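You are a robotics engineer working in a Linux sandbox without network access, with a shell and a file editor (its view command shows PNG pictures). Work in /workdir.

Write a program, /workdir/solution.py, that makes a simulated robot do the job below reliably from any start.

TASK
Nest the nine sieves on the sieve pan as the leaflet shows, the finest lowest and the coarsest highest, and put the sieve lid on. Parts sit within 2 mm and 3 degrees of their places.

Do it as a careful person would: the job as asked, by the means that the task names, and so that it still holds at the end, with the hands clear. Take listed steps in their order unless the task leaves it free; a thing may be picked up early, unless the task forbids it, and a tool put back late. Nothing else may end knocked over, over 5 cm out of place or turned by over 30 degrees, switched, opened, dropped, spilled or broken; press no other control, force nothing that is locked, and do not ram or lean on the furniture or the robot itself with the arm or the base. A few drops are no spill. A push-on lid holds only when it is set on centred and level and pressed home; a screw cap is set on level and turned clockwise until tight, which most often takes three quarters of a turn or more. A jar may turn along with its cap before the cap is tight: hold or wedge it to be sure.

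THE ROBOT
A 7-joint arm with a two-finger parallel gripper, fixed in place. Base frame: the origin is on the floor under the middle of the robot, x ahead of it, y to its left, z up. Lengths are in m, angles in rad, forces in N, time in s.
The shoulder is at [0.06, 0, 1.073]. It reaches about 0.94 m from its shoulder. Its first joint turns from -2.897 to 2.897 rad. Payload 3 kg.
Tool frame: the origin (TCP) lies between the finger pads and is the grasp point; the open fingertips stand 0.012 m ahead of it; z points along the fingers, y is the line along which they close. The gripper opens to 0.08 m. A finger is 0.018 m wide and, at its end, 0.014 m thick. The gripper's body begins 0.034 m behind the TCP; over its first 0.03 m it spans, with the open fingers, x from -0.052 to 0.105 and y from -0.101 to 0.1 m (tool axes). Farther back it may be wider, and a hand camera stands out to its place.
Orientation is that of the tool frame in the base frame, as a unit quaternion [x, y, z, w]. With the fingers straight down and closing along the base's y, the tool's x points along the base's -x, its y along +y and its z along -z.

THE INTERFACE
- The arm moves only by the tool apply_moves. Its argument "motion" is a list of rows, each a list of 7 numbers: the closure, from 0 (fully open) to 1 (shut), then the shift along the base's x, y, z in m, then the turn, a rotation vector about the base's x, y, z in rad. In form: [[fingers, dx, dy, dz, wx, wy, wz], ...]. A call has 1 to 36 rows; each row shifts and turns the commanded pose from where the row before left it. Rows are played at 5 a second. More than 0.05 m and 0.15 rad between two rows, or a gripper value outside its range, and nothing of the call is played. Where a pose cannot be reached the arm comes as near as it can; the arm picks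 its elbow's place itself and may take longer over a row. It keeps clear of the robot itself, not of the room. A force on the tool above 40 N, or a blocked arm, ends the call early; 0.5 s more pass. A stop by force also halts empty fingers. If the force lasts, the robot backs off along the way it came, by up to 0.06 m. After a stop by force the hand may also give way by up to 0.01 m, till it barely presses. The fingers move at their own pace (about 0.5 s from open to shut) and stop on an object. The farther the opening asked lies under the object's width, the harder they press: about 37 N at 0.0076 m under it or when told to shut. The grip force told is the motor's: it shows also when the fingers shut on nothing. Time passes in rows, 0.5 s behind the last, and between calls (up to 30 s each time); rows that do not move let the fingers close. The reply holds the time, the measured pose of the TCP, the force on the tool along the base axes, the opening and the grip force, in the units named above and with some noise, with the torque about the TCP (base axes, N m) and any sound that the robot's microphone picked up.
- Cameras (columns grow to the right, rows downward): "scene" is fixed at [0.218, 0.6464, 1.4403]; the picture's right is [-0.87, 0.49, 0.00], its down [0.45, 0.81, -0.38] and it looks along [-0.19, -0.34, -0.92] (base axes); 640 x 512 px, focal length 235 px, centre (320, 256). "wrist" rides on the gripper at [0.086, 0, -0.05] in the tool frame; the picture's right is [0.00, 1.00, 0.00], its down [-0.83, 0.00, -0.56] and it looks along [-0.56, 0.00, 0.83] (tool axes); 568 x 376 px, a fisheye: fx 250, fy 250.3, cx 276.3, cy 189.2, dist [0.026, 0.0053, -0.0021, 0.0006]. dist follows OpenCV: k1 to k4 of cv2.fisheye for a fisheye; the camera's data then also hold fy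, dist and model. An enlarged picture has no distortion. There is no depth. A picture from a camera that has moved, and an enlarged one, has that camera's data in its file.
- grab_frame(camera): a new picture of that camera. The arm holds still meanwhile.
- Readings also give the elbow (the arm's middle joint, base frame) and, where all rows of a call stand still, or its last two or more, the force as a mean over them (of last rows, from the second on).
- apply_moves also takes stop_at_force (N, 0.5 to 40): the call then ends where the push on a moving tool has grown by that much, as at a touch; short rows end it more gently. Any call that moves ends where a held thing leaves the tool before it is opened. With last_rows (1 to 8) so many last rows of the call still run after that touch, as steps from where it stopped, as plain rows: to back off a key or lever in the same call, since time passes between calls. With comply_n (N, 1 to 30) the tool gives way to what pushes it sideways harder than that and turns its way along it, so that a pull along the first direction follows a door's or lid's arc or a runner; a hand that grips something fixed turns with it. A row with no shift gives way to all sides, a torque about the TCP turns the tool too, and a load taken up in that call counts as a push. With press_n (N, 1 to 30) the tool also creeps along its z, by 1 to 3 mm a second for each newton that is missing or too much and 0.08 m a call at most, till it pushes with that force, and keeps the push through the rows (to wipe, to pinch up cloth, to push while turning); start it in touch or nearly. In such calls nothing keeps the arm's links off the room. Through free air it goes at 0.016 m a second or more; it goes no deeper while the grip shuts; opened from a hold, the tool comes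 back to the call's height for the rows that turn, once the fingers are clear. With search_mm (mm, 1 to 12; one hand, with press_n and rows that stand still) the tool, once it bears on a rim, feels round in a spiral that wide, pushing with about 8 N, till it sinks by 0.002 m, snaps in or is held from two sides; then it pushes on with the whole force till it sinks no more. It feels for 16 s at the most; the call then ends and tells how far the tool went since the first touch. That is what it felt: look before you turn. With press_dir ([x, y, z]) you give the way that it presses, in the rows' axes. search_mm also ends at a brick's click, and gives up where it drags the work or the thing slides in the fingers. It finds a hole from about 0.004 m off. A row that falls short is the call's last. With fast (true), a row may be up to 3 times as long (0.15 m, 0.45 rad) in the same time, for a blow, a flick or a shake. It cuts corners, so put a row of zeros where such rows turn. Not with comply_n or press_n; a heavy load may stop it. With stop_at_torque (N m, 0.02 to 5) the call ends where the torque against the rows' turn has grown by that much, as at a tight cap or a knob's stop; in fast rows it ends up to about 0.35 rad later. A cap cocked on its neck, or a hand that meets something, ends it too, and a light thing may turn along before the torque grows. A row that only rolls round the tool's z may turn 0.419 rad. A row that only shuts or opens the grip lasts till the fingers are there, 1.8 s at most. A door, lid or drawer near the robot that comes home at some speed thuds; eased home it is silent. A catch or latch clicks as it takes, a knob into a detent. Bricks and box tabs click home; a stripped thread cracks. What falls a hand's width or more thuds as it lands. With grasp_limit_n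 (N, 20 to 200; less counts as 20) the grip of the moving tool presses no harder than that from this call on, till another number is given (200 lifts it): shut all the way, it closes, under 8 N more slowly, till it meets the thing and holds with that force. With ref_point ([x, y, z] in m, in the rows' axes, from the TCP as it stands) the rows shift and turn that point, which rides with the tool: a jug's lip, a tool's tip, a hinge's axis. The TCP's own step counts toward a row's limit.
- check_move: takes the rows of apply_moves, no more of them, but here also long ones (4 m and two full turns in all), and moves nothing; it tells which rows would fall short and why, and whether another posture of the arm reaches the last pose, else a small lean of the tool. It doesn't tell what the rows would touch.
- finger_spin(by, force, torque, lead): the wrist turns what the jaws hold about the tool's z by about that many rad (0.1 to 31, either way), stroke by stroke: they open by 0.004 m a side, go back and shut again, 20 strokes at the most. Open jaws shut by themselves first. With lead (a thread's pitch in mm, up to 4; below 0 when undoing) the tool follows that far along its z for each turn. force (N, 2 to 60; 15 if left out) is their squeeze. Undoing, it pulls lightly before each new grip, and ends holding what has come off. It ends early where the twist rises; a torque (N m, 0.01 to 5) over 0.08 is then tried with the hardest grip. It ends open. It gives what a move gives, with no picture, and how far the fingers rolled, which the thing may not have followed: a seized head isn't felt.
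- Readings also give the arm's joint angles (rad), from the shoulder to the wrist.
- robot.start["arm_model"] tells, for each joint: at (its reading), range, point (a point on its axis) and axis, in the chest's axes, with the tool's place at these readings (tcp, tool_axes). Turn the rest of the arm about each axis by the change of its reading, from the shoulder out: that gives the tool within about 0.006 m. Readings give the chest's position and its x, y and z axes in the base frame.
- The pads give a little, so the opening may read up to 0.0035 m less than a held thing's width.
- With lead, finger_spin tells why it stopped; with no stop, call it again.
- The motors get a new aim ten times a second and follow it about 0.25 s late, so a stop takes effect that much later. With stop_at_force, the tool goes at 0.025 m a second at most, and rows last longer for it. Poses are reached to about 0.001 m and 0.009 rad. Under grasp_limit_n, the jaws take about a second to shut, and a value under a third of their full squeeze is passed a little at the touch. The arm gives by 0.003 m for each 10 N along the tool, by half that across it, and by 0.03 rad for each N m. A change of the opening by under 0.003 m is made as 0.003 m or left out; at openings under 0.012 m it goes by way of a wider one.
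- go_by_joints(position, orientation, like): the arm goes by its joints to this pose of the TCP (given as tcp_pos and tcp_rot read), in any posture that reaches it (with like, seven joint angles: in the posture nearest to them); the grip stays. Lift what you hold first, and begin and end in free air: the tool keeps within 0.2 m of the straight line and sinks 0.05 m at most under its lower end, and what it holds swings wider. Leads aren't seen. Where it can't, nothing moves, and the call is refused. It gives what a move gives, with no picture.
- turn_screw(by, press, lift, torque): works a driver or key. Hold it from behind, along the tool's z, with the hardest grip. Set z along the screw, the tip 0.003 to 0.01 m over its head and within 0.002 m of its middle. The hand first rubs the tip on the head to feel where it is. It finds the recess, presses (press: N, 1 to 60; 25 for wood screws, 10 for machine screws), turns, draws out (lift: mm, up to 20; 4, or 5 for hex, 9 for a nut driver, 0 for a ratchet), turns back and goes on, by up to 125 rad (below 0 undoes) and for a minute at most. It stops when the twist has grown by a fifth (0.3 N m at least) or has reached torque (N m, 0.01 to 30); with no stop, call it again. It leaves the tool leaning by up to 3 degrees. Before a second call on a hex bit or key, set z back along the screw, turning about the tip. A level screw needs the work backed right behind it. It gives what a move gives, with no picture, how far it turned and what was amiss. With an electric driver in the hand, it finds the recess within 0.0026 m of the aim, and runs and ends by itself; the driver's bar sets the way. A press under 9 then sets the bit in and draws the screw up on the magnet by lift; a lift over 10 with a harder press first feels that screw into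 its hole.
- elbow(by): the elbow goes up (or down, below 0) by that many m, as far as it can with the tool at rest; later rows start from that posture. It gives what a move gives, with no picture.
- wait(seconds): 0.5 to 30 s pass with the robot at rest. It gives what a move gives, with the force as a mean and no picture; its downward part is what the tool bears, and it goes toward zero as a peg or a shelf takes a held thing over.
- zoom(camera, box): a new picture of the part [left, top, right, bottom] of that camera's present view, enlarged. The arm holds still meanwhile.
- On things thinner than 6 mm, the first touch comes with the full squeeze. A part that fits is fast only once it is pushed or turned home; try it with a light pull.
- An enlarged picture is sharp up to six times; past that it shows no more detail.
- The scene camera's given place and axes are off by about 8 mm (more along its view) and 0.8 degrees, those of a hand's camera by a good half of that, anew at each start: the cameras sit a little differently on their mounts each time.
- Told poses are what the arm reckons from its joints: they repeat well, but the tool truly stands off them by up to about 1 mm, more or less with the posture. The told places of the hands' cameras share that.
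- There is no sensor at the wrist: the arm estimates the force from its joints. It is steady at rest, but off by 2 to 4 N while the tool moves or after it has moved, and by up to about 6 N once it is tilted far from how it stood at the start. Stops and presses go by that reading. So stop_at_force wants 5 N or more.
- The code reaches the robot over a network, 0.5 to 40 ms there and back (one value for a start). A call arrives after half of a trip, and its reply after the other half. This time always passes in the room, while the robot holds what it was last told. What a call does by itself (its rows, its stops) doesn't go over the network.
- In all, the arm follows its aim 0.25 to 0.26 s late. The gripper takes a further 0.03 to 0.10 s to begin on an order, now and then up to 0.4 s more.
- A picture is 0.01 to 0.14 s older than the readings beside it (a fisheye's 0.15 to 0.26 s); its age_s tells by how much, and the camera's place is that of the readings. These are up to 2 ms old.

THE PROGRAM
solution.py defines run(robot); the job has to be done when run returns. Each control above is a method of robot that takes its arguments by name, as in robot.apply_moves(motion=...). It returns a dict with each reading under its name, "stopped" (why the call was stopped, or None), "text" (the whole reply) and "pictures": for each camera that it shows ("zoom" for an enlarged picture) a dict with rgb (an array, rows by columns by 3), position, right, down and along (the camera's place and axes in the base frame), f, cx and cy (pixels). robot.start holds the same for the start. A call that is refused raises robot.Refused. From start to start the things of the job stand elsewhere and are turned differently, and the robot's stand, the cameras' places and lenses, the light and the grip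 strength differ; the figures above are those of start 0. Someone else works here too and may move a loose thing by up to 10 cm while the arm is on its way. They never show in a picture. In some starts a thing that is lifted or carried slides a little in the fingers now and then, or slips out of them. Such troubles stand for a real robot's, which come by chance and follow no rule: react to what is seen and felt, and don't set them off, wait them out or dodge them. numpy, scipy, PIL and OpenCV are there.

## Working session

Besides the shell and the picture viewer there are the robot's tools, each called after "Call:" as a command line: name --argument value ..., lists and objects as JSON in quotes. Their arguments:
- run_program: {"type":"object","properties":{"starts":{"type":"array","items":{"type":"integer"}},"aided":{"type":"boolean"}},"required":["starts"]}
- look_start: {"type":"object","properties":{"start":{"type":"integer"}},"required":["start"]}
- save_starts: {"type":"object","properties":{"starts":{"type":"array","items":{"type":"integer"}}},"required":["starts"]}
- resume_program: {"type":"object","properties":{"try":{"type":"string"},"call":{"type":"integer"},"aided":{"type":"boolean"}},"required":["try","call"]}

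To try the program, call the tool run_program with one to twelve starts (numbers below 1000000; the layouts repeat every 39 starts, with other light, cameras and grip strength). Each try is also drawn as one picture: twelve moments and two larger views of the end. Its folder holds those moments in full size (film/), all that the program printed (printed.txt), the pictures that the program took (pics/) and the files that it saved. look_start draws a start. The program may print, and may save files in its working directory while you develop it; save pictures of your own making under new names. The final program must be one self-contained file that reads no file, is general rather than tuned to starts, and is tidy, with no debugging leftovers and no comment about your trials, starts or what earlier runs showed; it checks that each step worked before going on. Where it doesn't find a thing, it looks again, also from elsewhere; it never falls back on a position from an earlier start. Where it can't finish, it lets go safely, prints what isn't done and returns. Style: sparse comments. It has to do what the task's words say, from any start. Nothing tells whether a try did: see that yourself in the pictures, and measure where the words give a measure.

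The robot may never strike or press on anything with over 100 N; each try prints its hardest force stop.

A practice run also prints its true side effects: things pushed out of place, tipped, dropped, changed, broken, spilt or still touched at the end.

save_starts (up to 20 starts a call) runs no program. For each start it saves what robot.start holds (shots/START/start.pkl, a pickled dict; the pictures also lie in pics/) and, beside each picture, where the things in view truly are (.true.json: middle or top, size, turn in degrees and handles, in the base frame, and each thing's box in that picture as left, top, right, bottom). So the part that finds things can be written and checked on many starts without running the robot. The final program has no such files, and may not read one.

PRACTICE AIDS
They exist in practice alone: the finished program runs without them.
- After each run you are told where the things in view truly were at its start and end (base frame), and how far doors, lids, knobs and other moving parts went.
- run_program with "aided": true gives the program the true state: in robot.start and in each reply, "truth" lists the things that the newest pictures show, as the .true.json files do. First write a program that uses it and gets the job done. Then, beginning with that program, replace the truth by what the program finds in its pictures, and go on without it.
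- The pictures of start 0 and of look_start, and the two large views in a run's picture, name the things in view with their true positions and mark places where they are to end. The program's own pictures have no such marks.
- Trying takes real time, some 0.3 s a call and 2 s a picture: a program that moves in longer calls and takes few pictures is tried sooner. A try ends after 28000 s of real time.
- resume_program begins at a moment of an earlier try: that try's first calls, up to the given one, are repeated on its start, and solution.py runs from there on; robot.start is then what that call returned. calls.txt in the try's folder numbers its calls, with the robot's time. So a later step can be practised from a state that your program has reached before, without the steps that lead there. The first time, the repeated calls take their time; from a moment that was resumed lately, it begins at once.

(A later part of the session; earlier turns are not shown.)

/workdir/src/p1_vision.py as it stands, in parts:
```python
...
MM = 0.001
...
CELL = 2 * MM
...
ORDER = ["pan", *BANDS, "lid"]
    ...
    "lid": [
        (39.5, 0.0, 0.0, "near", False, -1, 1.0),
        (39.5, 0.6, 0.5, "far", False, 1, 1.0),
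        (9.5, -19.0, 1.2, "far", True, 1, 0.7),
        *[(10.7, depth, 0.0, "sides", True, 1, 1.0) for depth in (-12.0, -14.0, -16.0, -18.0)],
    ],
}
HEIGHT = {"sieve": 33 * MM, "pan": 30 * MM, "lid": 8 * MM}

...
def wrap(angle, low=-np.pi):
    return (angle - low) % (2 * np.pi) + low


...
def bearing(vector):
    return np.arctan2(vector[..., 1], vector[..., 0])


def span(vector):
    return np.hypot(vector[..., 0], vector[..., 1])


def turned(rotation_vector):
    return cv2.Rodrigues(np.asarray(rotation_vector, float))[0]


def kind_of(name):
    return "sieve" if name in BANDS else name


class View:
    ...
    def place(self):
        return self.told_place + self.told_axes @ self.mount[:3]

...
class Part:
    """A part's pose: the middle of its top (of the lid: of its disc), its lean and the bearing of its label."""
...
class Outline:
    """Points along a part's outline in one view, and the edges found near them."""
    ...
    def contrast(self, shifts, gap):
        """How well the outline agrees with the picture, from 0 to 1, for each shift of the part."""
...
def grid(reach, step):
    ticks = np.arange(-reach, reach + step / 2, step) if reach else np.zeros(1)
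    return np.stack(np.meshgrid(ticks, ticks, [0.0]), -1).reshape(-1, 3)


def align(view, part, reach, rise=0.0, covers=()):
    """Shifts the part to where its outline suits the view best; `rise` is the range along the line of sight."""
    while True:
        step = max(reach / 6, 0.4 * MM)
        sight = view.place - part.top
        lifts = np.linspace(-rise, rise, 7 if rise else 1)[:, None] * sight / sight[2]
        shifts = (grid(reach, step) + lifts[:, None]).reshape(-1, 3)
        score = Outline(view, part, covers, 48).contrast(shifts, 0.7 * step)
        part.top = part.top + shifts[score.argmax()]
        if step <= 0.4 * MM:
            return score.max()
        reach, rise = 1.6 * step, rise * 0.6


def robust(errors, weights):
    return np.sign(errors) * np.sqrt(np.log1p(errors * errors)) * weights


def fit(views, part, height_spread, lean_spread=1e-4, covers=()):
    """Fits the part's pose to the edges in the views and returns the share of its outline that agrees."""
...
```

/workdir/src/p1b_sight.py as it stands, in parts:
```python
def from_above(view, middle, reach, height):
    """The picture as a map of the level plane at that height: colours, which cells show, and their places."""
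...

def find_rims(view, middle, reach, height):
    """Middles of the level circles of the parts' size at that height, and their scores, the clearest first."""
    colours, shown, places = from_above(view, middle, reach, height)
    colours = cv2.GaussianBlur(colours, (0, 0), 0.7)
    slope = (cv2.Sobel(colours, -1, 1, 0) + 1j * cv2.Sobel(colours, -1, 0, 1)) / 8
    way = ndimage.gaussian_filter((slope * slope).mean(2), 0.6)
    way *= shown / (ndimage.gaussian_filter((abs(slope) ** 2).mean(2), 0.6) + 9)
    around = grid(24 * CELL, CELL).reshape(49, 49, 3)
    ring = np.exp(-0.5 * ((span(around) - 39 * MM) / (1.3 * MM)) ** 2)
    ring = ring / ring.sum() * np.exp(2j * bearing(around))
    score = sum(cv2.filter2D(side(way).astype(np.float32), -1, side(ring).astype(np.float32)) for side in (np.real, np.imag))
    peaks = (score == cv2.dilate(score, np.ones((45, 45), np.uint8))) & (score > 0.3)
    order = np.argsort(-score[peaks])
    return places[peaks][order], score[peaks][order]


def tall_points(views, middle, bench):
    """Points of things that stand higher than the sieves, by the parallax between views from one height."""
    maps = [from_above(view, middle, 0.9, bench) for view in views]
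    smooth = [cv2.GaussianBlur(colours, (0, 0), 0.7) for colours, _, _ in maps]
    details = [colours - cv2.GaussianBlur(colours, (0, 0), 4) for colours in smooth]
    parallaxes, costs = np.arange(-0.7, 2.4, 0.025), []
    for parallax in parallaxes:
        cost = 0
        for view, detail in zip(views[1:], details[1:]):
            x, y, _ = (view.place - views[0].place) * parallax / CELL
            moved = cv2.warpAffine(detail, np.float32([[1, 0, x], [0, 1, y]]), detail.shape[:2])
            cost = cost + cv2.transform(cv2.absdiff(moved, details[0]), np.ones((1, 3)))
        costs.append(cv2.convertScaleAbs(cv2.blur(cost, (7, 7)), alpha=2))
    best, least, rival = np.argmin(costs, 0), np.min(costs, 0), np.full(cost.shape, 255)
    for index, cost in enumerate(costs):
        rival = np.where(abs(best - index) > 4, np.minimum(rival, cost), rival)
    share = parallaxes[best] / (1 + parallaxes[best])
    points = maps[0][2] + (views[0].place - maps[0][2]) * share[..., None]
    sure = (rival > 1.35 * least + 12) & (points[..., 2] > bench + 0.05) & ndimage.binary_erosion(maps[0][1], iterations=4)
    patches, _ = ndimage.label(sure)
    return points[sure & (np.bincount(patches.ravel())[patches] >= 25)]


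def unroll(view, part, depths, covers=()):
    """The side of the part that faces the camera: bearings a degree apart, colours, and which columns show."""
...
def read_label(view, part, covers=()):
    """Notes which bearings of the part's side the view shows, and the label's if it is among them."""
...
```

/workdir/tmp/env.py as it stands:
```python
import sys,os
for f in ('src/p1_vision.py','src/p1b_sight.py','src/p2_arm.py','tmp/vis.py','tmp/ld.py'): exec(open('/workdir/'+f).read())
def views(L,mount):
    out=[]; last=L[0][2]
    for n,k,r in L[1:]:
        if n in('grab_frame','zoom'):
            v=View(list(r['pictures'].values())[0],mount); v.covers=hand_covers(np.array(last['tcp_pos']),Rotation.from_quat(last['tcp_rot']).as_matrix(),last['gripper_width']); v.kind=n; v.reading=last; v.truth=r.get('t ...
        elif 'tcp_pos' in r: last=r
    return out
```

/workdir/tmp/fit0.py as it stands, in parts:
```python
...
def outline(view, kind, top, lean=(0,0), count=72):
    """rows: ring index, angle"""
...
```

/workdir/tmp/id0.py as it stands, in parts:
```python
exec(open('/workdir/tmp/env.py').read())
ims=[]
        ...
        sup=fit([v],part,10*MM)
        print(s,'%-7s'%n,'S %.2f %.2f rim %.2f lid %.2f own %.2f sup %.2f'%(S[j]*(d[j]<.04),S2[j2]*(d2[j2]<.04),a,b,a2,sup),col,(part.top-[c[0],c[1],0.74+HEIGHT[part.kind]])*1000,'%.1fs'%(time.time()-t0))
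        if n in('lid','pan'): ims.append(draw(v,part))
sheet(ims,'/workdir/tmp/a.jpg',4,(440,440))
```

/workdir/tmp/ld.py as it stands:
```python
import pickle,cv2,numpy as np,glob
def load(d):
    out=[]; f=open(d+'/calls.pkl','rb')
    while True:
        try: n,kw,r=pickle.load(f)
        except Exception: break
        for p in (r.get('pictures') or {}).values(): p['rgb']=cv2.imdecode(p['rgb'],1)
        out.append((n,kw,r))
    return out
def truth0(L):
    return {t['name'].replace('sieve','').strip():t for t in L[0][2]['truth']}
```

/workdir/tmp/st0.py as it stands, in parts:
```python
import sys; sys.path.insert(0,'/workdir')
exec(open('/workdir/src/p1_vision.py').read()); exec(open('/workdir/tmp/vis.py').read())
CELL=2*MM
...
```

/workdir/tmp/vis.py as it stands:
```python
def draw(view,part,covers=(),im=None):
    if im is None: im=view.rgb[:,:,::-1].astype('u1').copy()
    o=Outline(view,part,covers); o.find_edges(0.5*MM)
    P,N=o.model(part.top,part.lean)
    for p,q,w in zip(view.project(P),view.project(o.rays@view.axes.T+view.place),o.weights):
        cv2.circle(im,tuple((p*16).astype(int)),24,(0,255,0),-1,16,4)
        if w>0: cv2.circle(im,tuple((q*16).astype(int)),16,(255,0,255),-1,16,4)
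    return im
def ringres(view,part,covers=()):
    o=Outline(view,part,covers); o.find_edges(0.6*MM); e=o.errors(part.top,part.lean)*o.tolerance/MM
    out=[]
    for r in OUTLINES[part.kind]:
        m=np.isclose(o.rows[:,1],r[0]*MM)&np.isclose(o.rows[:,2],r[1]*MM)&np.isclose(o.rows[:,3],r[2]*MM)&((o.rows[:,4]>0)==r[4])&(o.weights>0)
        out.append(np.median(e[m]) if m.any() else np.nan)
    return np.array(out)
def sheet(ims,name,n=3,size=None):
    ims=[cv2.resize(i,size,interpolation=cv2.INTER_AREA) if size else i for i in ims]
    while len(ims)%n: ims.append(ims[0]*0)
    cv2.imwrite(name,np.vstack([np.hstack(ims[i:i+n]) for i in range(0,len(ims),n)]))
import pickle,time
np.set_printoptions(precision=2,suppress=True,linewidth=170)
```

Call:
run_program --starts '[15,20,0,8]' --aided true

```text
start 15: the program ran to its end; ended at 65 s after 91 calls; force stops 0; side effects: none; picture: runs/010_start15/film.png
truly, at the start (base frame, m): sieve pan middle [0.317, 0.449, 0.755], turned 158.0 degrees; black sieve middle [0.6, 0.389, 0.756], turned -49.0 degrees; pink sieve middle [0.122, 0.517, 0.756], turned -43.0 degrees; purple sieve middle [0.492, 0.476, 0.756], turned -13.0 degrees; blue sieve middle [0.217, 0.746, 0.756], turned 94.0 degrees; teal sieve middle [0.229, 0.355, 0.756], turned -30.0 degrees; green sieve middle [0.411, 0.624, 0.756], turned -25.0 degrees; yellow sieve middle [0.424, 0.378, 0.756], turned -43.0 degrees; orange sieve middle [0.07, 0.675, 0.756], turned -94.0 degrees; red sieve middle [0.287, 0.578, 0.756], turned -44.0 degrees; sieve lid middle [0.424, 0.217, 0.754], turned -117.0 degrees
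truly, at the end (base frame, m): sieve pan middle [0.317, 0.449, 0.755], turned 158.0 degrees; black sieve middle [0.6, 0.389, 0.756], turned -49.0 degrees; pink sieve middle [0.122, 0.517, 0.756], turned -43.0 degrees; purple sieve middle [0.492, 0.476, 0.756], turned -13.0 degrees; teal sieve middle [0.229, 0.355, 0.756], turned -30.0 degrees; green sieve middle [0.411, 0.624, 0.756], turned -25.0 degrees; yellow sieve middle [0.424, 0.378, 0.756], turned -43.0 degrees; orange sieve middle [0.07, 0.675, 0.756], turned -94.0 degrees; red sieve middle [0.287, 0.578, 0.756], turned -44.0 degrees; sieve lid middle [0.424, 0.217, 0.754], turned -117.0 degrees; blue lead middle [0.625, -0.017, 0.743]; yellow lead middle [0.685, 0.043, 0.743]; blue plug middle [0.722, -0.084, 0.747], turned -136.0 degrees; yellow plug middle [0.752, -0.053, 0.747], turned 46.0 degrees; blue plug middle [0.692, -0.113, 0.747], turned 46.0 degrees; yellow plug middle [0.782, -0.024, 0.747], turned -140.0 degrees

start 20: the program ran to its end; ended at 66 s after 91 calls; force stops 0; side effects: none; picture: runs/010_start20/film.png
truly, at the start (base frame, m): sieve pan middle [0.431, 0.149, 0.755], turned 64.0 degrees; black sieve middle [0.485, 0.012, 0.756], turned 90.0 degrees; pink sieve middle [0.401, 0.288, 0.756], turned 60.0 degrees; purple sieve middle [0.606, 0.174, 0.756], turned -98.0 degrees; blue sieve middle [0.601, 0.442, 0.756], turned 177.0 degrees; teal sieve middle [0.356, 0.022, 0.756], turned 80.0 degrees; green sieve middle [0.635, 0.311, 0.756], turned -96.0 degrees; yellow sieve middle [0.663, -0.009, 0.756], turned -120.0 degrees; orange sieve middle [0.43, 0.411, 0.756], turned 99.0 degrees; red sieve middle [0.515, 0.294, 0.756], turned -89.0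 degrees; sieve lid middle [0.394, -0.161, 0.754], turned -60.0 degrees
truly, at the end (base frame, m): sieve pan middle [0.431, 0.149, 0.755], turned 64.0 degrees; black sieve middle [0.485, 0.012, 0.756], turned 90.0 degrees; pink sieve middle [0.401, 0.288, 0.756], turned 60.0 degrees; purple sieve middle [0.606, 0.174, 0.756], turned -98.0 degrees; blue sieve middle [0.601, 0.442, 0.756], turned 177.0 degrees; teal sieve middle [0.356, 0.022, 0.756], turned 80.0 degrees; green sieve middle [0.635, 0.311, 0.756], turned -96.0 degrees; yellow sieve middle [0.663, -0.009, 0.756], turned -120.0 degrees; orange sieve middle [0.43, 0.411, 0.756], turned 99.0 degrees; red sieve middle [0.515, 0.294, 0.756], turned -89.0 degrees; sieve lid middle [0.394, -0.161, 0.754], turned -60.0 degrees; blue lead middle [0.38, -0.404, 0.743]; yellow lead middle [0.465, -0.404, 0.743]

start 0: the program ran to its end; ended at 65 s after 91 calls; force stops 0; side effects: none; picture: runs/010_start0/film.png
truly, at the start (base frame, m): sieve pan middle [0.233, 0.502, 0.755], turned 167.0 degrees; black sieve middle [0.637, 0.249, 0.756], turned -61.0 degrees; pink sieve middle [0.328, 0.399, 0.756], turned 168.0 degrees; purple sieve middle [0.672, 0.408, 0.756], turned 23.0 degrees; blue sieve middle [0.307, 0.821, 0.756], turned 174.0 degrees; teal sieve middle [0.407, 0.285, 0.756], turned 114.0 degrees; green sieve middle [0.333, 0.592, 0.756], turned 58.0 degrees; yellow sieve middle [0.537, 0.449, 0.756], turned -74.0 degrees; orange sieve middle [0.163, 0.61, 0.756], turned 115.0 degrees; red sieve middle [0.438, 0.535, 0.756], turned 139.0 degrees; sieve lid middle [0.539, 0.194, 0.754], turned 40.0 degrees
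truly, at the end (base frame, m): sieve pan middle [0.233, 0.502, 0.755], turned 167.0 degrees; black sieve middle [0.637, 0.249, 0.756], turned -61.0 degrees; pink sieve middle [0.328, 0.399, 0.756], turned 168.0 degrees; purple sieve middle [0.672, 0.408, 0.756], turned 23.0 degrees; blue sieve middle [0.307, 0.821, 0.756], turned 174.0 degrees; teal sieve middle [0.407, 0.285, 0.756], turned 114.0 degrees; green sieve middle [0.333, 0.592, 0.756], turned 58.0 degrees; yellow sieve middle [0.537, 0.449, 0.756], turned -74.0 degrees; orange sieve middle [0.163, 0.61, 0.756], turned 115.0 degrees; red sieve middle [0.438, 0.535, 0.756], turned 139.0 degrees; sieve lid middle [0.539, 0.194, 0.754], turned 40.0 degrees; blue lead middle [0.696, -0.017, 0.743]; yellow lead middle [0.755, 0.043, 0.743]; yellow plug middle [0.853, -0.024, 0.747], turned -140.0 degrees

start 8: the program ran to its end; ended at 66 s after 91 calls; force stops 0; side effects: none; picture: runs/010_start8/film.png
truly, at the start (base frame, m): sieve pan middle [0.343, 0.385, 0.755], turned 44.0 degrees; black sieve middle [0.588, 0.22, 0.756], turned 127.0 degrees; pink sieve middle [0.186, 0.385, 0.756], turned -33.0 degrees; purple sieve middle [0.529, 0.368, 0.756], turned -116.0 degrees; blue sieve middle [0.299, 0.709, 0.756], turned -112.0 degrees; teal sieve middle [0.434, 0.297, 0.756], turned 63.0 degrees; green sieve middle [0.396, 0.544, 0.756], turned -96.0 degrees; yellow sieve middle [0.282, 0.273, 0.756], turned -74.0 degrees; orange sieve middle [0.176, 0.58, 0.756], turned -114.0 degrees; red sieve middle [0.263, 0.486, 0.756], turned -48.0 degrees; sieve lid middle [0.519, 0.133, 0.754], turned -31.0 degrees
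truly, at the end (base frame, m): sieve pan middle [0.343, 0.385, 0.755], turned 44.0 degrees; black sieve middle [0.588, 0.22, 0.756], turned 127.0 degrees; pink sieve middle [0.186, 0.385, 0.756], turned -33.0 degrees; purple sieve middle [0.529, 0.368, 0.756], turned -116.0 degrees; blue sieve middle [0.299, 0.709, 0.756], turned -112.0 degrees; teal sieve middle [0.434, 0.297, 0.756], turned 63.0 degrees; green sieve middle [0.396, 0.544, 0.756], turned -96.0 degrees; yellow sieve middle [0.282, 0.273, 0.756], turned -74.0 degrees; orange sieve middle [0.176, 0.58, 0.756], turned -114.0 degrees; red sieve middle [0.263, 0.486, 0.756], turned -48.0 degrees; sieve lid middle [0.519, 0.133, 0.754], turned -31.0 degrees; yellow lead middle [0.72, -0.063, 0.743]; sieve leaflet middle [0.68, 0.537, 0.873], turned -48.0 degrees
```

```bash
cd /workdir; grep -h -A1 touch runs/010_*/log.txt; python - <<'EOF'
p='/workdir/src/p1b_sight.py'; s=open(p).read()
a=s.index('def find_rims'); b=s.index('def tall_points')
s=s[:a]+'''def rim_scores(view, middle, reach, height):
    """A map of how much each place looks like the middle of a level circle of the parts' size."""
    colours, shown, places = from_above(view, middle, reach, height)
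    colours = cv2.GaussianBlur(colours, (0, 0), 0.7)
    slope = (cv2.Sobel(colours, -1, 1, 0) + 1j * cv2.Sobel(colours, -1, 0, 1)) / 8
    way = ndimage.gaussian_filter((slope * slope).mean(2), 0.6)
    way *= shown / (ndimage.gaussian_filter((abs(slope) ** 2).mean(2), 0.6) + 9)
    around = grid(24 * CELL, CELL).reshape(49, 49, 3)
    ring = np.exp(-0.5 * ((span(around) - 39 * MM) / (1.3 * MM)) ** 2)
    ring = ring / ring.sum() * np.exp(2j * bearing(around))
    return sum(cv2.filter2D(side(way).astype(np.float32), -1, side(ring).astype(np.float32)) for side in (np.real, np.imag)), places


def find_rims(views, middle, reach, heights, least):
    """Middles of the circles that the views show at any of the heights, the clearest first."""
    layers = [[rim_scores(view, middle, reach, height) for view in views] for height in heights]
    scores = np.array([np.mean([score for score, _ in layer], 0) for layer in layers])
    best = scores.max(0)
    peaks = (scores == cv2.dilate(best, np.ones((45, 45), np.uint8))) & (scores > least)
    return np.array([layer[0][1] for layer in layers])[peaks][np.argsort(-scores[peaks])]


def at_height(view, point, height):
    """The point on the same line of sight at that height."""
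    return view.place + (point - view.place) * (height - view.place[2]) / (point[2] - view.place[2])


def recognise(view, point, bench):
    """The lid or the open rim that an enlarged view shows round that point, if any."""
    parts = [Part(name, at_height(view, point, bench + HEIGHT[name])) for name in ("pan", "lid")]
    rim, lid = (align(view, part, 7 * MM, 15 * MM) for part in parts)
    if len(Outline(view, parts[0]).rows) < 45 or max(rim, lid) < 0.55:
        return None
    return parts[int(lid > 0.6)]


def calibrate(mount, groups, bench):
    """Corrects the camera's mount from parts that stand on the bench, each seen from several places.

    Returns the bench's height and puts each sighting's part where all sightings of it agree."""
    owners, views, parts = zip(*[(index, *sighting) for index, group in enumerate(groups) for sighting in group])
    owners = np.array(owners)
    rays = np.array([(part.top - view.place) @ view.axes for view, part in zip(views, parts)])
    rays /= np.linalg.norm(rays, axis=1, keepdims=True)
    told_places, told_axes = np.array([v.told_place for v in views]), np.array([v.told_axes for v in views])
    first = np.array([[*group[0][1].top[:2], bench + HEIGHT[group[0][1].kind]] for group in groups])

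    def tops(x):
        return first + np.c_[x[7:].reshape(-1, 2), np.full(len(groups), x[6])] * MM

    def errors(x):
        local = np.einsum("ni,nij->nj", tops(x)[owners] - told_places, told_axes) - x[:3] * MM
        miss = np.cross(local @ turned(x[3:6] * MM), rays) / (0.7 * MM)
        return np.r_[robust(miss.ravel(), 1.0), x[:3] / 7, x[3:6] / 10, x[6] / 30]

    x = least_squares(errors, np.r_[mount / MM, np.zeros(1 + 2 * len(groups))], loss="soft_l1", f_scale=3).x
    mount[:] = x[:6] * MM
    for part, top in zip(parts, tops(x)[owners]):
        part.top = top
    return bench + x[6] * MM


'''+s[b:]
open(p,'w').write(s)
p='/workdir/src/p1_vision.py'; s=open(p).read()
s=s.replace('''        (39.5, 0.0, 0.0, "near", False, -1, 1.0),
        (39.5, 0.6, 0.5, "far", False, 1, 1.0),
        (9.5, -19.0, 1.2, "far", True, 1, 0.7),
        *[(10.7, depth, 0.0, "sides", True, 1, 1.0) for depth in (-12.0, -14.0, -16.0, -18.0)],''','''        (39.2, 0.0, 0.0, "near", False, -1, 1.0),
        (39.2, 0.6, 0.5, "far", False, 1, 1.0),
        (9.5, -17.5, 1.2, "far", True, 1, 0.7),
        *[(10.7, depth, 0.0, "sides", True, 1, 1.0) for depth in (-10.0, -12.0, -14.0, -16.0)],''').replace('"lid": 8 * MM','"lid": 10 * MM')
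open(p,'w').write(s)
EOF
cat > tmp/id1.py <<'EOF'
exec(open('/workdir/tmp/env.py').read())
ims=[]; OUT={}
for s in (15,20,0,8):
    mount=np.zeros(6); bench=0.74
    L=load(f'/workdir/runs/010_start{s}'); T=truth0(L); V=views(L,mount)
    C=np.array([T[n]['centre'] for n in ORDER]); mid=C.mean(0)
    groups={n:[] for n in ORDER}; t0=time.time()
    for st in range(3):
        W=V[st*14:st*14+3]; Z=V[st*14+3:st*14+14]
        P=find_rims(W,mid,0.6,[bench+0.033,bench+0.01],0.3)
        D=span(P[:,None]-C[None]); print(s,st,'rims',len(P),'ranks',sorted(np.flatnonzero(D.min(1)<0.04).tolist()),end=' ')
        for k,n in enumerate(ORDER):
            if D[:,k].min()>0.04: print('miss',n,end=' '); continue
            p=recognise(Z[k],P[D[:,k].argmin()],bench)
            if p is None or (p.name=='lid')!=(n=='lid'): print('rej',n,p and p.name,end=' '); continue
            groups[n].append((Z[k],p))
        print()
    G=[groups[n] for n in ORDER]
    for it in range(3):
        bench=calibrate(mount,G,bench)
        e=np.array([g[0][1].top for g in G])-C
        print(' mount',mount*1000,'bench %.1f'%(bench*1000),'xy err mean',e[:,:2].mean(0)*1000,'sd',e[:,:2].std(0)*1000,'%.1fs'%(time.time()-t0))
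        for n in ORDER:
            for k,(v,p) in enumerate(groups[n]):
                q=Part(n,p.top); align(v,q,2*MM); sup=fit([v],q,1*MM); groups[n][k]=(v,q)
                if it==2:
                    ok=read_label(v,q); lab=np.radians(T[n]['yaw']-90); off=np.degrees(wrap(lab-bearing(v.place-q.top)))
                    if n!='lid' and (ok or abs(off)<50): print('    %-7s sup %.2f off %4.0f obl %2.0f'%(n,sup,off,np.degrees(np.arctan2(span(v.place-q.top),v.place[2]-q.top[2]))), 'label err %.1f q %.2f'%(np.degrees(wrap(q.label-lab)),q.label_quality) if ok else 'none seen %s'%q.seen[int(np.degrees(lab))%360])
    for k,v in enumerate(V[42:]):
        n='pan' if k<4 else 'lid'; q=Part(n,groups[n][0][1].top); align(v,q,3*MM,3*MM); sup=fit([v],q,5*MM)
        ok=n=='pan' and read_label(v,q); lab=np.radians(T[n]['yaw']-90); off=np.degrees(wrap(lab-bearing(v.place-q.top)))
        print('  close',n,'sup %.2f'%sup,(q.top-groups[n][0][1].top)*1000,'off %.0f'%off,'label err %.1f q %.2f'%(np.degrees(wrap(q.label-lab)),q.label_quality) if ok else '',ringres(v,q))
        if s in(15,8): ims.append(draw(v,q))
    OUT[s]=(mount,bench)
pickle.dump(OUT,open('/workdir/tmp/mounts.pkl','wb'))
sheet(ims,'/workdir/tmp/a.jpg',4,(480,480))
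EOF
python tmp/id1.py
```

```text
touch stopped in row 12: the force on the tool changed by as much as was asked; the commanded pose now lies on the row's line, as far along as the tool got [232.8 501.9 755.9] [-0.9, -1.6, 2.9]
[232.8 502.1 755.9] [-0.7, -1.1, 2.4]
--
touch stopped in row 13: the force on the tool changed by as much as was asked; the commanded pose now lies on the row's line, as far along as the tool got [317.4 448.6 756.1] [-0.3, 1.5, 0.9]
[317.4 448.6 756.2] [0.0, 1.7, 0.4]
--
touch stopped in row 12: the force on the tool changed by as much as was asked; the commanded pose now lies on the row's line, as far along as the tool got [431.1 148.7 756.2] [-1.9, -0.3, 3.1]
[431.1 148.7 756.3] [-0.8, -0.4, 0.6]
--
touch stopped in row 13: the force on the tool changed by as much as was asked; the commanded pose now lies on the row's line, as far along as the tool got [343.3 385.3 755.4] [0.3, -2.0, -0.4]
[343.3 385.4 755.5] [0.5, -1.9, -0.6]
15 0 rims 22 ranks [0, 1, 2, 3, 4, 5, 6, 7, 8, 9, 11] rej black None 
15 1 rims 29 ranks [0, 1, 2, 3, 4, 5, 6, 7, 8] miss teal miss lid 
15 2 rims 19 ranks [0, 1, 2, 3, 4, 5, 6, 7, 9, 10, 14] rej pan None rej orange None 
 mount [ -0.01  -3.73  -6.22   1.35 -11.36  -9.6 ] bench 735.0 xy err mean [-1.07 -0.83] sd [1.53 1.49] 3.5s
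 mount [-1.5  -4.2  -6.2   1.93 -8.85 -8.92] bench 730.9 xy err mean [-0.9  -1.56] sd [1.84 1.38] 4.8s
 mount [-2.06 -5.1  -5.77  2.46 -7.81 -8.67] bench 728.7 xy err mean [-1.01 -1.75] sd [2.3  1.78] 6.1s
    black   sup 0.63 off   36 obl 36 label err 0.0 q 0.38
    black   sup 0.74 off   -4 obl 24 label err -0.1 q 0.31
    pink    sup 0.57 off    1 obl 12 none seen False
    purple  sup 0.66 off   -1 obl 27 label err -0.4 q 0.35
    blue    sup 0.67 off   71 obl 48 label err 2.5 q 0.20
    green   sup 0.58 off   38 obl 39 label err -0.1 q 0.40
    green   sup 0.52 off    5 obl 33 label err -0.8 q 0.44
    green   sup 0.60 off  -29 obl 38 label err -1.1 q 0.44
    yellow  sup 0.77 off   40 obl 20 none seen True
    yellow  sup 0.74 off  -49 obl 17 none seen False
    orange  sup 0.66 off -125 obl 38 label err -179.3 q 0.22
    red     sup 0.63 off   16 obl 29 label err 0.3 q 0.36
    red     sup 0.69 off  -36 obl 25 none seen True
  close pan sup 0.76 [-0.4   2.33  5.55] off -88  [ 0.02 -0.1 ]
  close pan sup 0.86 [1.43 0.48 3.1 ] off -174  [-0.   -0.08]
  close pan sup 0.64 [4.14 1.36 5.84] off 102  [ 0.05 -0.03]
  close pan sup 0.74 [2.73 2.71 3.22] off 15  [ 0.01 -0.02]
  close lid sup 0.83 [-2.28  1.1   7.32] off -59  [-0.05  0.27  0.    0.05  0.03  0.02  0.03]
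  close lid sup 0.88 [1.51 0.43 7.52] off -127  [-0.01  0.06 -0.08  0.03  0.03  0.01  0.03]
20 0 rims 22 ranks [0, 1, 2, 3, 4, 5, 6, 7, 8, 9, 10] 
20 1 rims 26 ranks [0, 1, 2, 3, 4, 5, 6, 7, 8] rej pink None miss teal miss lid 
20 2 rims 20 ranks [0, 1, 2, 3, 4, 5, 6, 8, 9, 10, 11] rej pan None rej orange None 
 mount [ 1.45  0.74  7.38  0.87 -6.69 -3.66] bench 745.6 xy err mean [0.56 1.65] sd [0.74 0.74] 3.8s
 mount [-0.37  0.34  7.68  0.28 -2.87 -2.17] bench 742.6 xy err mean [0.43 1.93] sd [0.42 0.63] 5.1s
 mount [-0.49  0.52  7.62 -0.41 -2.61 -2.13] bench 743.7 xy err mean [0.48 1.94] sd [0.49 0.87] 6.4s
    purple  sup 0.65 off   15 obl 37 label err 0.2 q 0.49
    purple  sup 0.85 off  -20 obl 28 label err -0.1 q 0.33
    blue    sup 0.65 off -113 obl 36 label err -179.4 q 0.17
    blue    sup 0.63 off -147 obl 41 label err 179.8 q 0.45
    blue    sup 0.55 off -165 obl 49 label err -179.7 q 0.63
    teal    sup 0.73 off   48 obl 15 none seen False
    green   sup 0.60 off   -5 obl 37 label err -0.5 q 0.50
    green   sup 0.63 off  -41 obl 35 none seen True
    yellow  sup 0.60 off    9 obl 47 label err 0.1 q 0.62
    yellow  sup 0.64 off   -6 obl 35 label err 0.0 q 0.47
    yellow  sup 0.85 off  -49 obl 27 label err -0.1 q 0.16
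    orange  sup 0.87 off  159 obl 21 label err -179.7 q 0.24
    orange  sup 0.81 off  110 obl 33 label err 179.4 q 0.14
    red     sup 0.91 off    6 obl 27 label err 0.1 q 0.36
    red     sup 0.84 off  -49 obl 26 none seen True
  close pan sup 0.79 [ 1.52 -2.55 -4.36] off -142  [0.03 0.03]
  close pan sup 0.82 [ 2.29 -2.06 -4.49] off 132  [-0.01  0.01]
  close pan sup 0.79 [ 1.94 -1.76 -3.97] off 46 label err 0.9 q 0.11 [-0.    0.29]
  close pan sup 0.48 [ 3.74 -0.1  -1.45] off -39 label err -1.9 q 0.12 [-0.01 -0.02]
  close lid sup 0.80 [ 0.46 -5.26 -2.9 ] off 55  [-0.02  0.14 -0.01  0.01  0.02  0.01  0.02]
  close lid sup 0.93 [ 0.53 -5.13 -2.67] off -13  [ 0.03  0.16 -0.14  0.01  0.   -0.01  0.01]
0 0 rims 23 ranks [0, 1, 2, 3, 4, 5, 6, 7, 8, 12] miss black rej teal None 
0 1 rims 31 ranks [0, 1, 2, 3, 4, 5, 6, 7, 9, 10, 20] rej teal None 
0 2 rims 16 ranks [0, 1, 2, 3, 4, 5, 6, 7, 8] rej pan None miss blue miss orange 
 mount [-7.57  0.54 -0.11 -2.26 -3.51  1.79] bench 737.0 xy err mean [-3.31  0.1 ] sd [1.22 1.57] 3.3s
 mount [-9.02 -1.8   0.64 -3.68 -1.01  2.95] bench 731.3 xy err mean [-3.38 -0.35] sd [1.47 1.94] 4.6s
 mount [-9.97 -2.21  0.83 -2.93  0.78  3.41] bench 729.6 xy err mean [-3.45 -0.42] sd [1.81 2.41] 6.0s
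    black   sup 0.69 off   46 obl 34 label err -0.5 q 0.22
    black   sup 0.74 off    6 obl 17 label err 0.2 q 0.20
    blue    sup 0.54 off -162 obl 39 label err 179.9 q 0.51
    blue    sup 0.59 off  170 obl 46 label err 178.5 q 0.61
    green   sup 0.60 off   36 obl 41 label err 0.0 q 0.43
    yellow  sup 0.62 off   16 obl 39 label err -0.1 q 0.50
    yellow  sup 0.73 off  -13 obl 26 label err 0.0 q 0.32
    red     sup 0.59 off -148 obl 32 label err 179.8 q 0.35
    red     sup 0.70 off  166 obl 25 label err 179.5 q 0.31
  close pan sup 0.75 [1.01 0.46 2.68] off -94  [ 0.03 -0.08]
  close pan sup 0.84 [ 3.35 -2.53  3.49] off 180  [-0.03 -0.07]
  close pan sup 0.75 [ 7.11 -0.48  4.07] off 93  [0.03 0.08]
  close pan sup 0.91 [5.21 4.36 4.65] off 8 label err -0.2 q 0.26 [ 0.01 -0.02]
  close lid sup 0.78 [-3.88  2.43  7.06] off 101  [-0.02  0.16  0.02  0.08  0.07  0.05  0.07]
  close lid sup 0.93 [ 0.24 -0.17  7.33] off 33  [ 0.03  0.08 -0.08  0.04  0.05  0.02  0.03]
8 0 rims 18 ranks [0, 1, 2, 3, 4, 5, 6, 7, 8, 9] miss black 
8 1 rims 27 ranks [0, 1, 2, 3, 4, 5, 6, 7, 8, 9] miss yellow 
8 2 rims 26 ranks [0, 1, 2, 3, 4, 5, 6, 7, 8, 10, 11] rej pan None rej pink None rej orange None 
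 mount [ 7.53 -0.72  4.79  4.71 -5.43  6.26] bench 735.9 xy err mean [-2.34 -1.83] sd [1.12 1.51] 3.4s
 mount [ 5.07 -1.04  4.49  3.03 -1.49  7.21] bench 734.0 xy err mean [-1.94 -1.98] sd [0.91 0.98] 4.8s
 mount [ 4.78 -1.28  4.61  2.6  -0.93  7.47] bench 734.0 xy err mean [-1.94 -1.99] sd [0.87 0.96] 6.2s
    black   sup 0.83 off -173 obl 20 label err -179.8 q 0.24
    purple  sup 0.64 off  -22 obl 42 label err 0.5 q 0.52
    purple  sup 0.71 off  -43 obl 30 none seen True
    blue    sup 0.62 off -109 obl 42 label err -179.1 q 0.18
    blue    sup 0.62 off -125 obl 50 label err -179.7 q 0.29
    teal    sup 0.68 off  169 obl 36 label err 179.7 q 0.48
    green   sup 0.70 off  -31 obl 35 label err -0.5 q 0.39
    green   sup 0.66 off  -71 obl 31 label err -1.3 q 0.12
    green   sup 0.69 off -101 obl 40 label err -177.9 q 0.12
    yellow  sup 0.75 off   49 obl 25 none seen True
    yellow  sup 0.76 off -120 obl 23 label err -179.3 q 0.11
    orange  sup 0.60 off -133 obl 34 label err 179.8 q 0.22
    red     sup 0.78 off   16 obl 22 label err -0.1 q 0.26
  close pan sup 0.86 [-1.3   0.6   4.05] off 170  [-0.01 -0.1 ]
  close pan sup 0.94 [-0.94 -0.71  5.22] off 84  [0.05 0.04]
  close pan sup 0.88 [ 1.35 -0.43  5.7 ] off -2 label err -0.1 q 0.26 [0.01 0.19]
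  close pan sup 0.73 [0.4  1.87 3.25] off -88  [0.03 0.01]
  close lid sup 0.90 [ 3.16 -2.69 -1.83] off 46  [-0.02  0.02  0.    0.08  0.08  0.07  0.08]
  close lid sup 0.29 [ 2.84 -7.15  6.24] off -24  [0.02 0.03 0.04  nan  nan  nan  nan]
```

View /workdir/tmp/a.jpg

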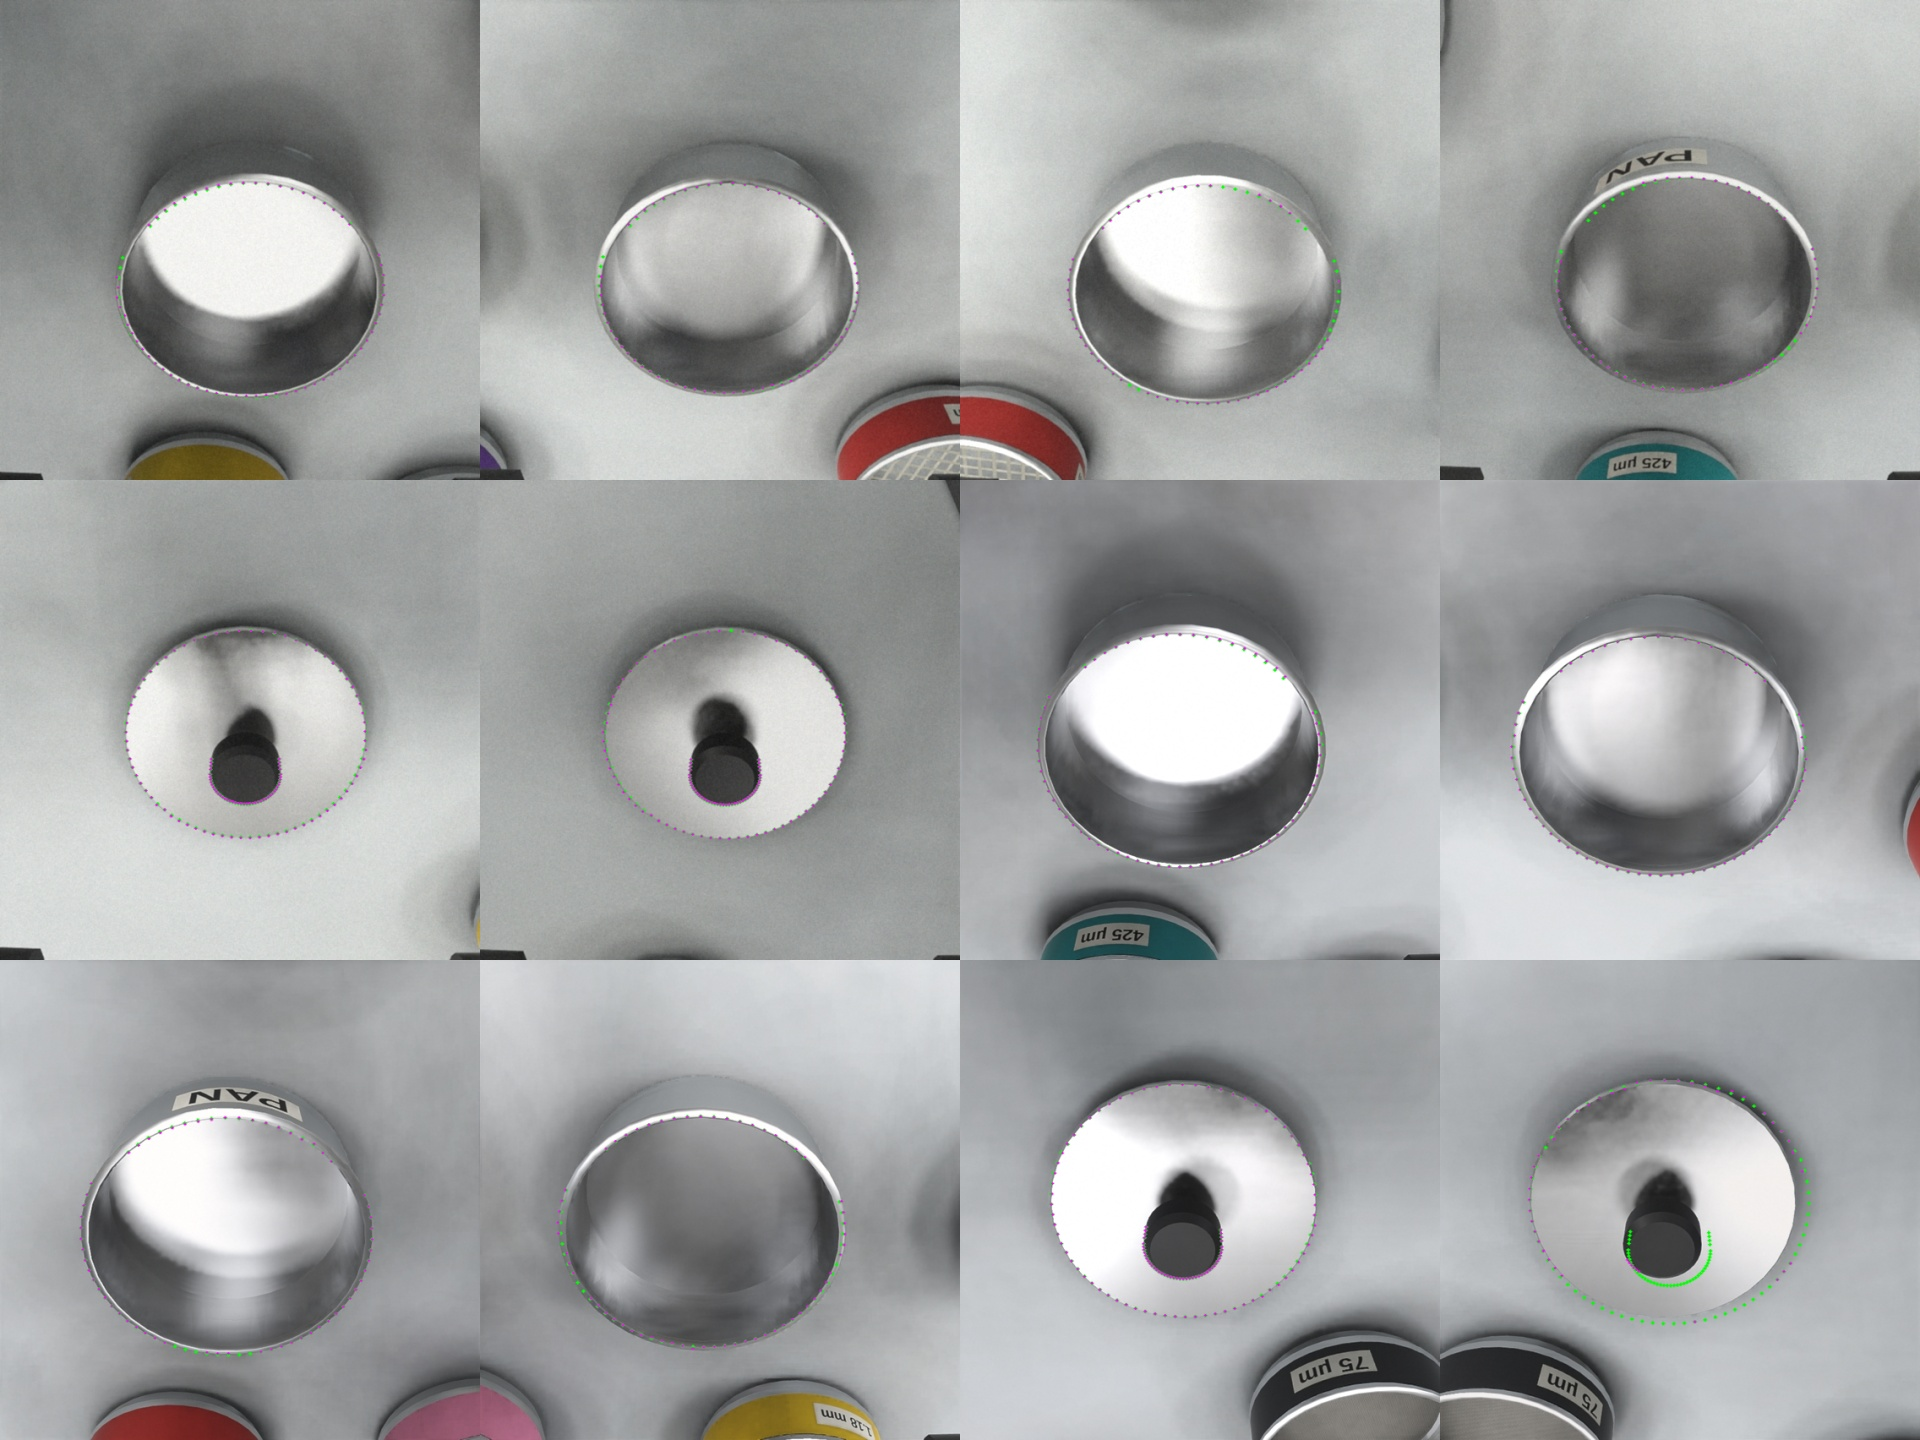

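```bash
cd /workdir; cat > tmp/id2.py <<'EOF'
exec(open('/workdir/tmp/env.py').read())
M=pickle.load(open('/workdir/tmp/mounts.pkl','rb'))
rows=[]
for s in (15,20,0,8):
    mount,bench=M[s]
    L=load(f'/workdir/runs/010_start{s}'); T=truth0(L); V=views(L,mount)
    for st in range(3):
        for k,n in enumerate(ORDER[:10]):
            v=V[st*14+3+k]; q=Part(n,[*T[n]['centre'][:2],0.74+HEIGHT[kind_of(n)]])
            if align(v,q,8*MM,12*MM)<0.3: continue
            sup=fit([v],q,8*MM)
            lab=np.radians(T[n]['yaw']-90); off=np.degrees(wrap(lab-bearing(v.place-q.top)))
            obl=np.degrees(np.arctan2(span(v.place-q.top),v.place[2]-q.top[2]))
            if sup>0.5 and obl>22 and (abs(off)<40 or abs(off)>140):
                a,c,f=unroll(v,q,np.arange(2,26,0.5))
                im=cv2.resize(c[:,:,::-1].astype('u1'),None,fx=2,fy=2); cv2.putText(im,'%d %s off %d'%(s,n,off),(2,10),0,0.4,(0,0,255),1)
                rows.append((abs(off)>90,n,im))
rows.sort(key=lambda r:r[:2])
sheet([r[2] for r in rows],'/workdir/tmp/a.jpg',5)
EOF
python tmp/id2.py
```

```text
Traceback (most recent call last):
  File "/workdir/tmp/id2.py", line 10, in <module>
    if align(v,q,8*MM,12*MM)<0.3: continue
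       ~~~~~^^^^^^^^^^^^^^^^
  File "<string>", line 242, in align
  File "<string>", line 182, in contrast
  File "<string>", line 182, in <genexpr>
  File "<string>", line 121, in sample
cv2.error: OpenCV(4.12.0) /io/opencv/modules/imgproc/src/imgwarp.cpp:1703: error: (-215:Assertion failed) !_map1.empty() in function 'remap'
```

View /workdir/tmp/a.jpg

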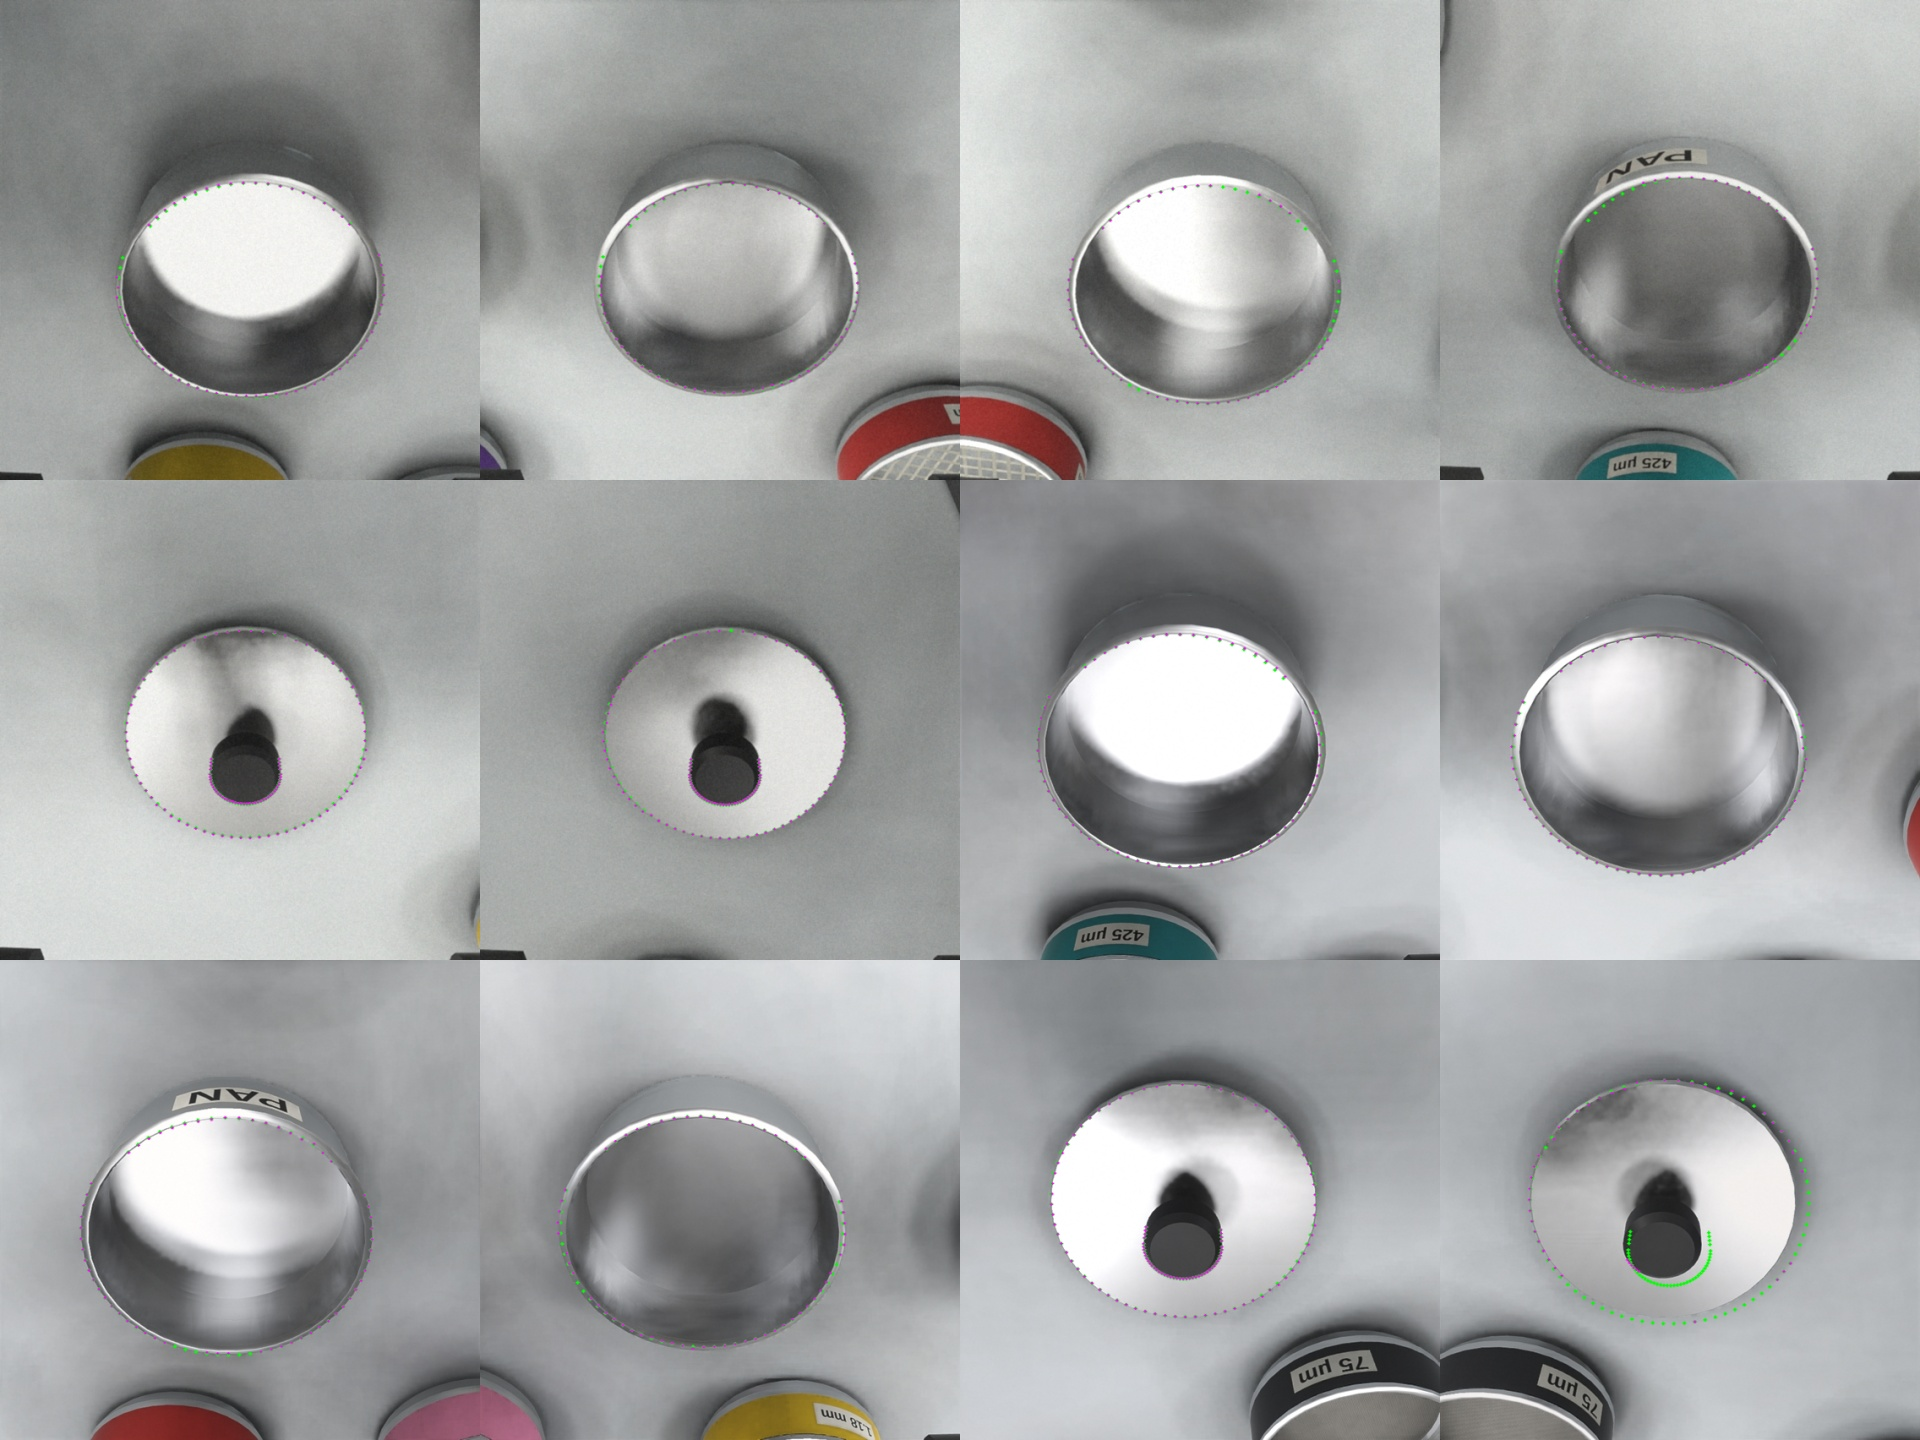

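```bash
cd /workdir; python - <<'EOF'
p='/workdir/src/p1_vision.py'; s=open(p).read()
s=s.replace('''        score = Outline(view, part, covers, 48).contrast(shifts, 0.7 * step)
''','''        outline = Outline(view, part, covers, 48)
        if len(outline.rows) < 15:
            return 0.0
        score = outline.contrast(shifts, 0.7 * step)
''')
open(p,'w').write(s)
EOF
rm tmp/a.jpg; python tmp/id2.py
```

```text
(no output)
```

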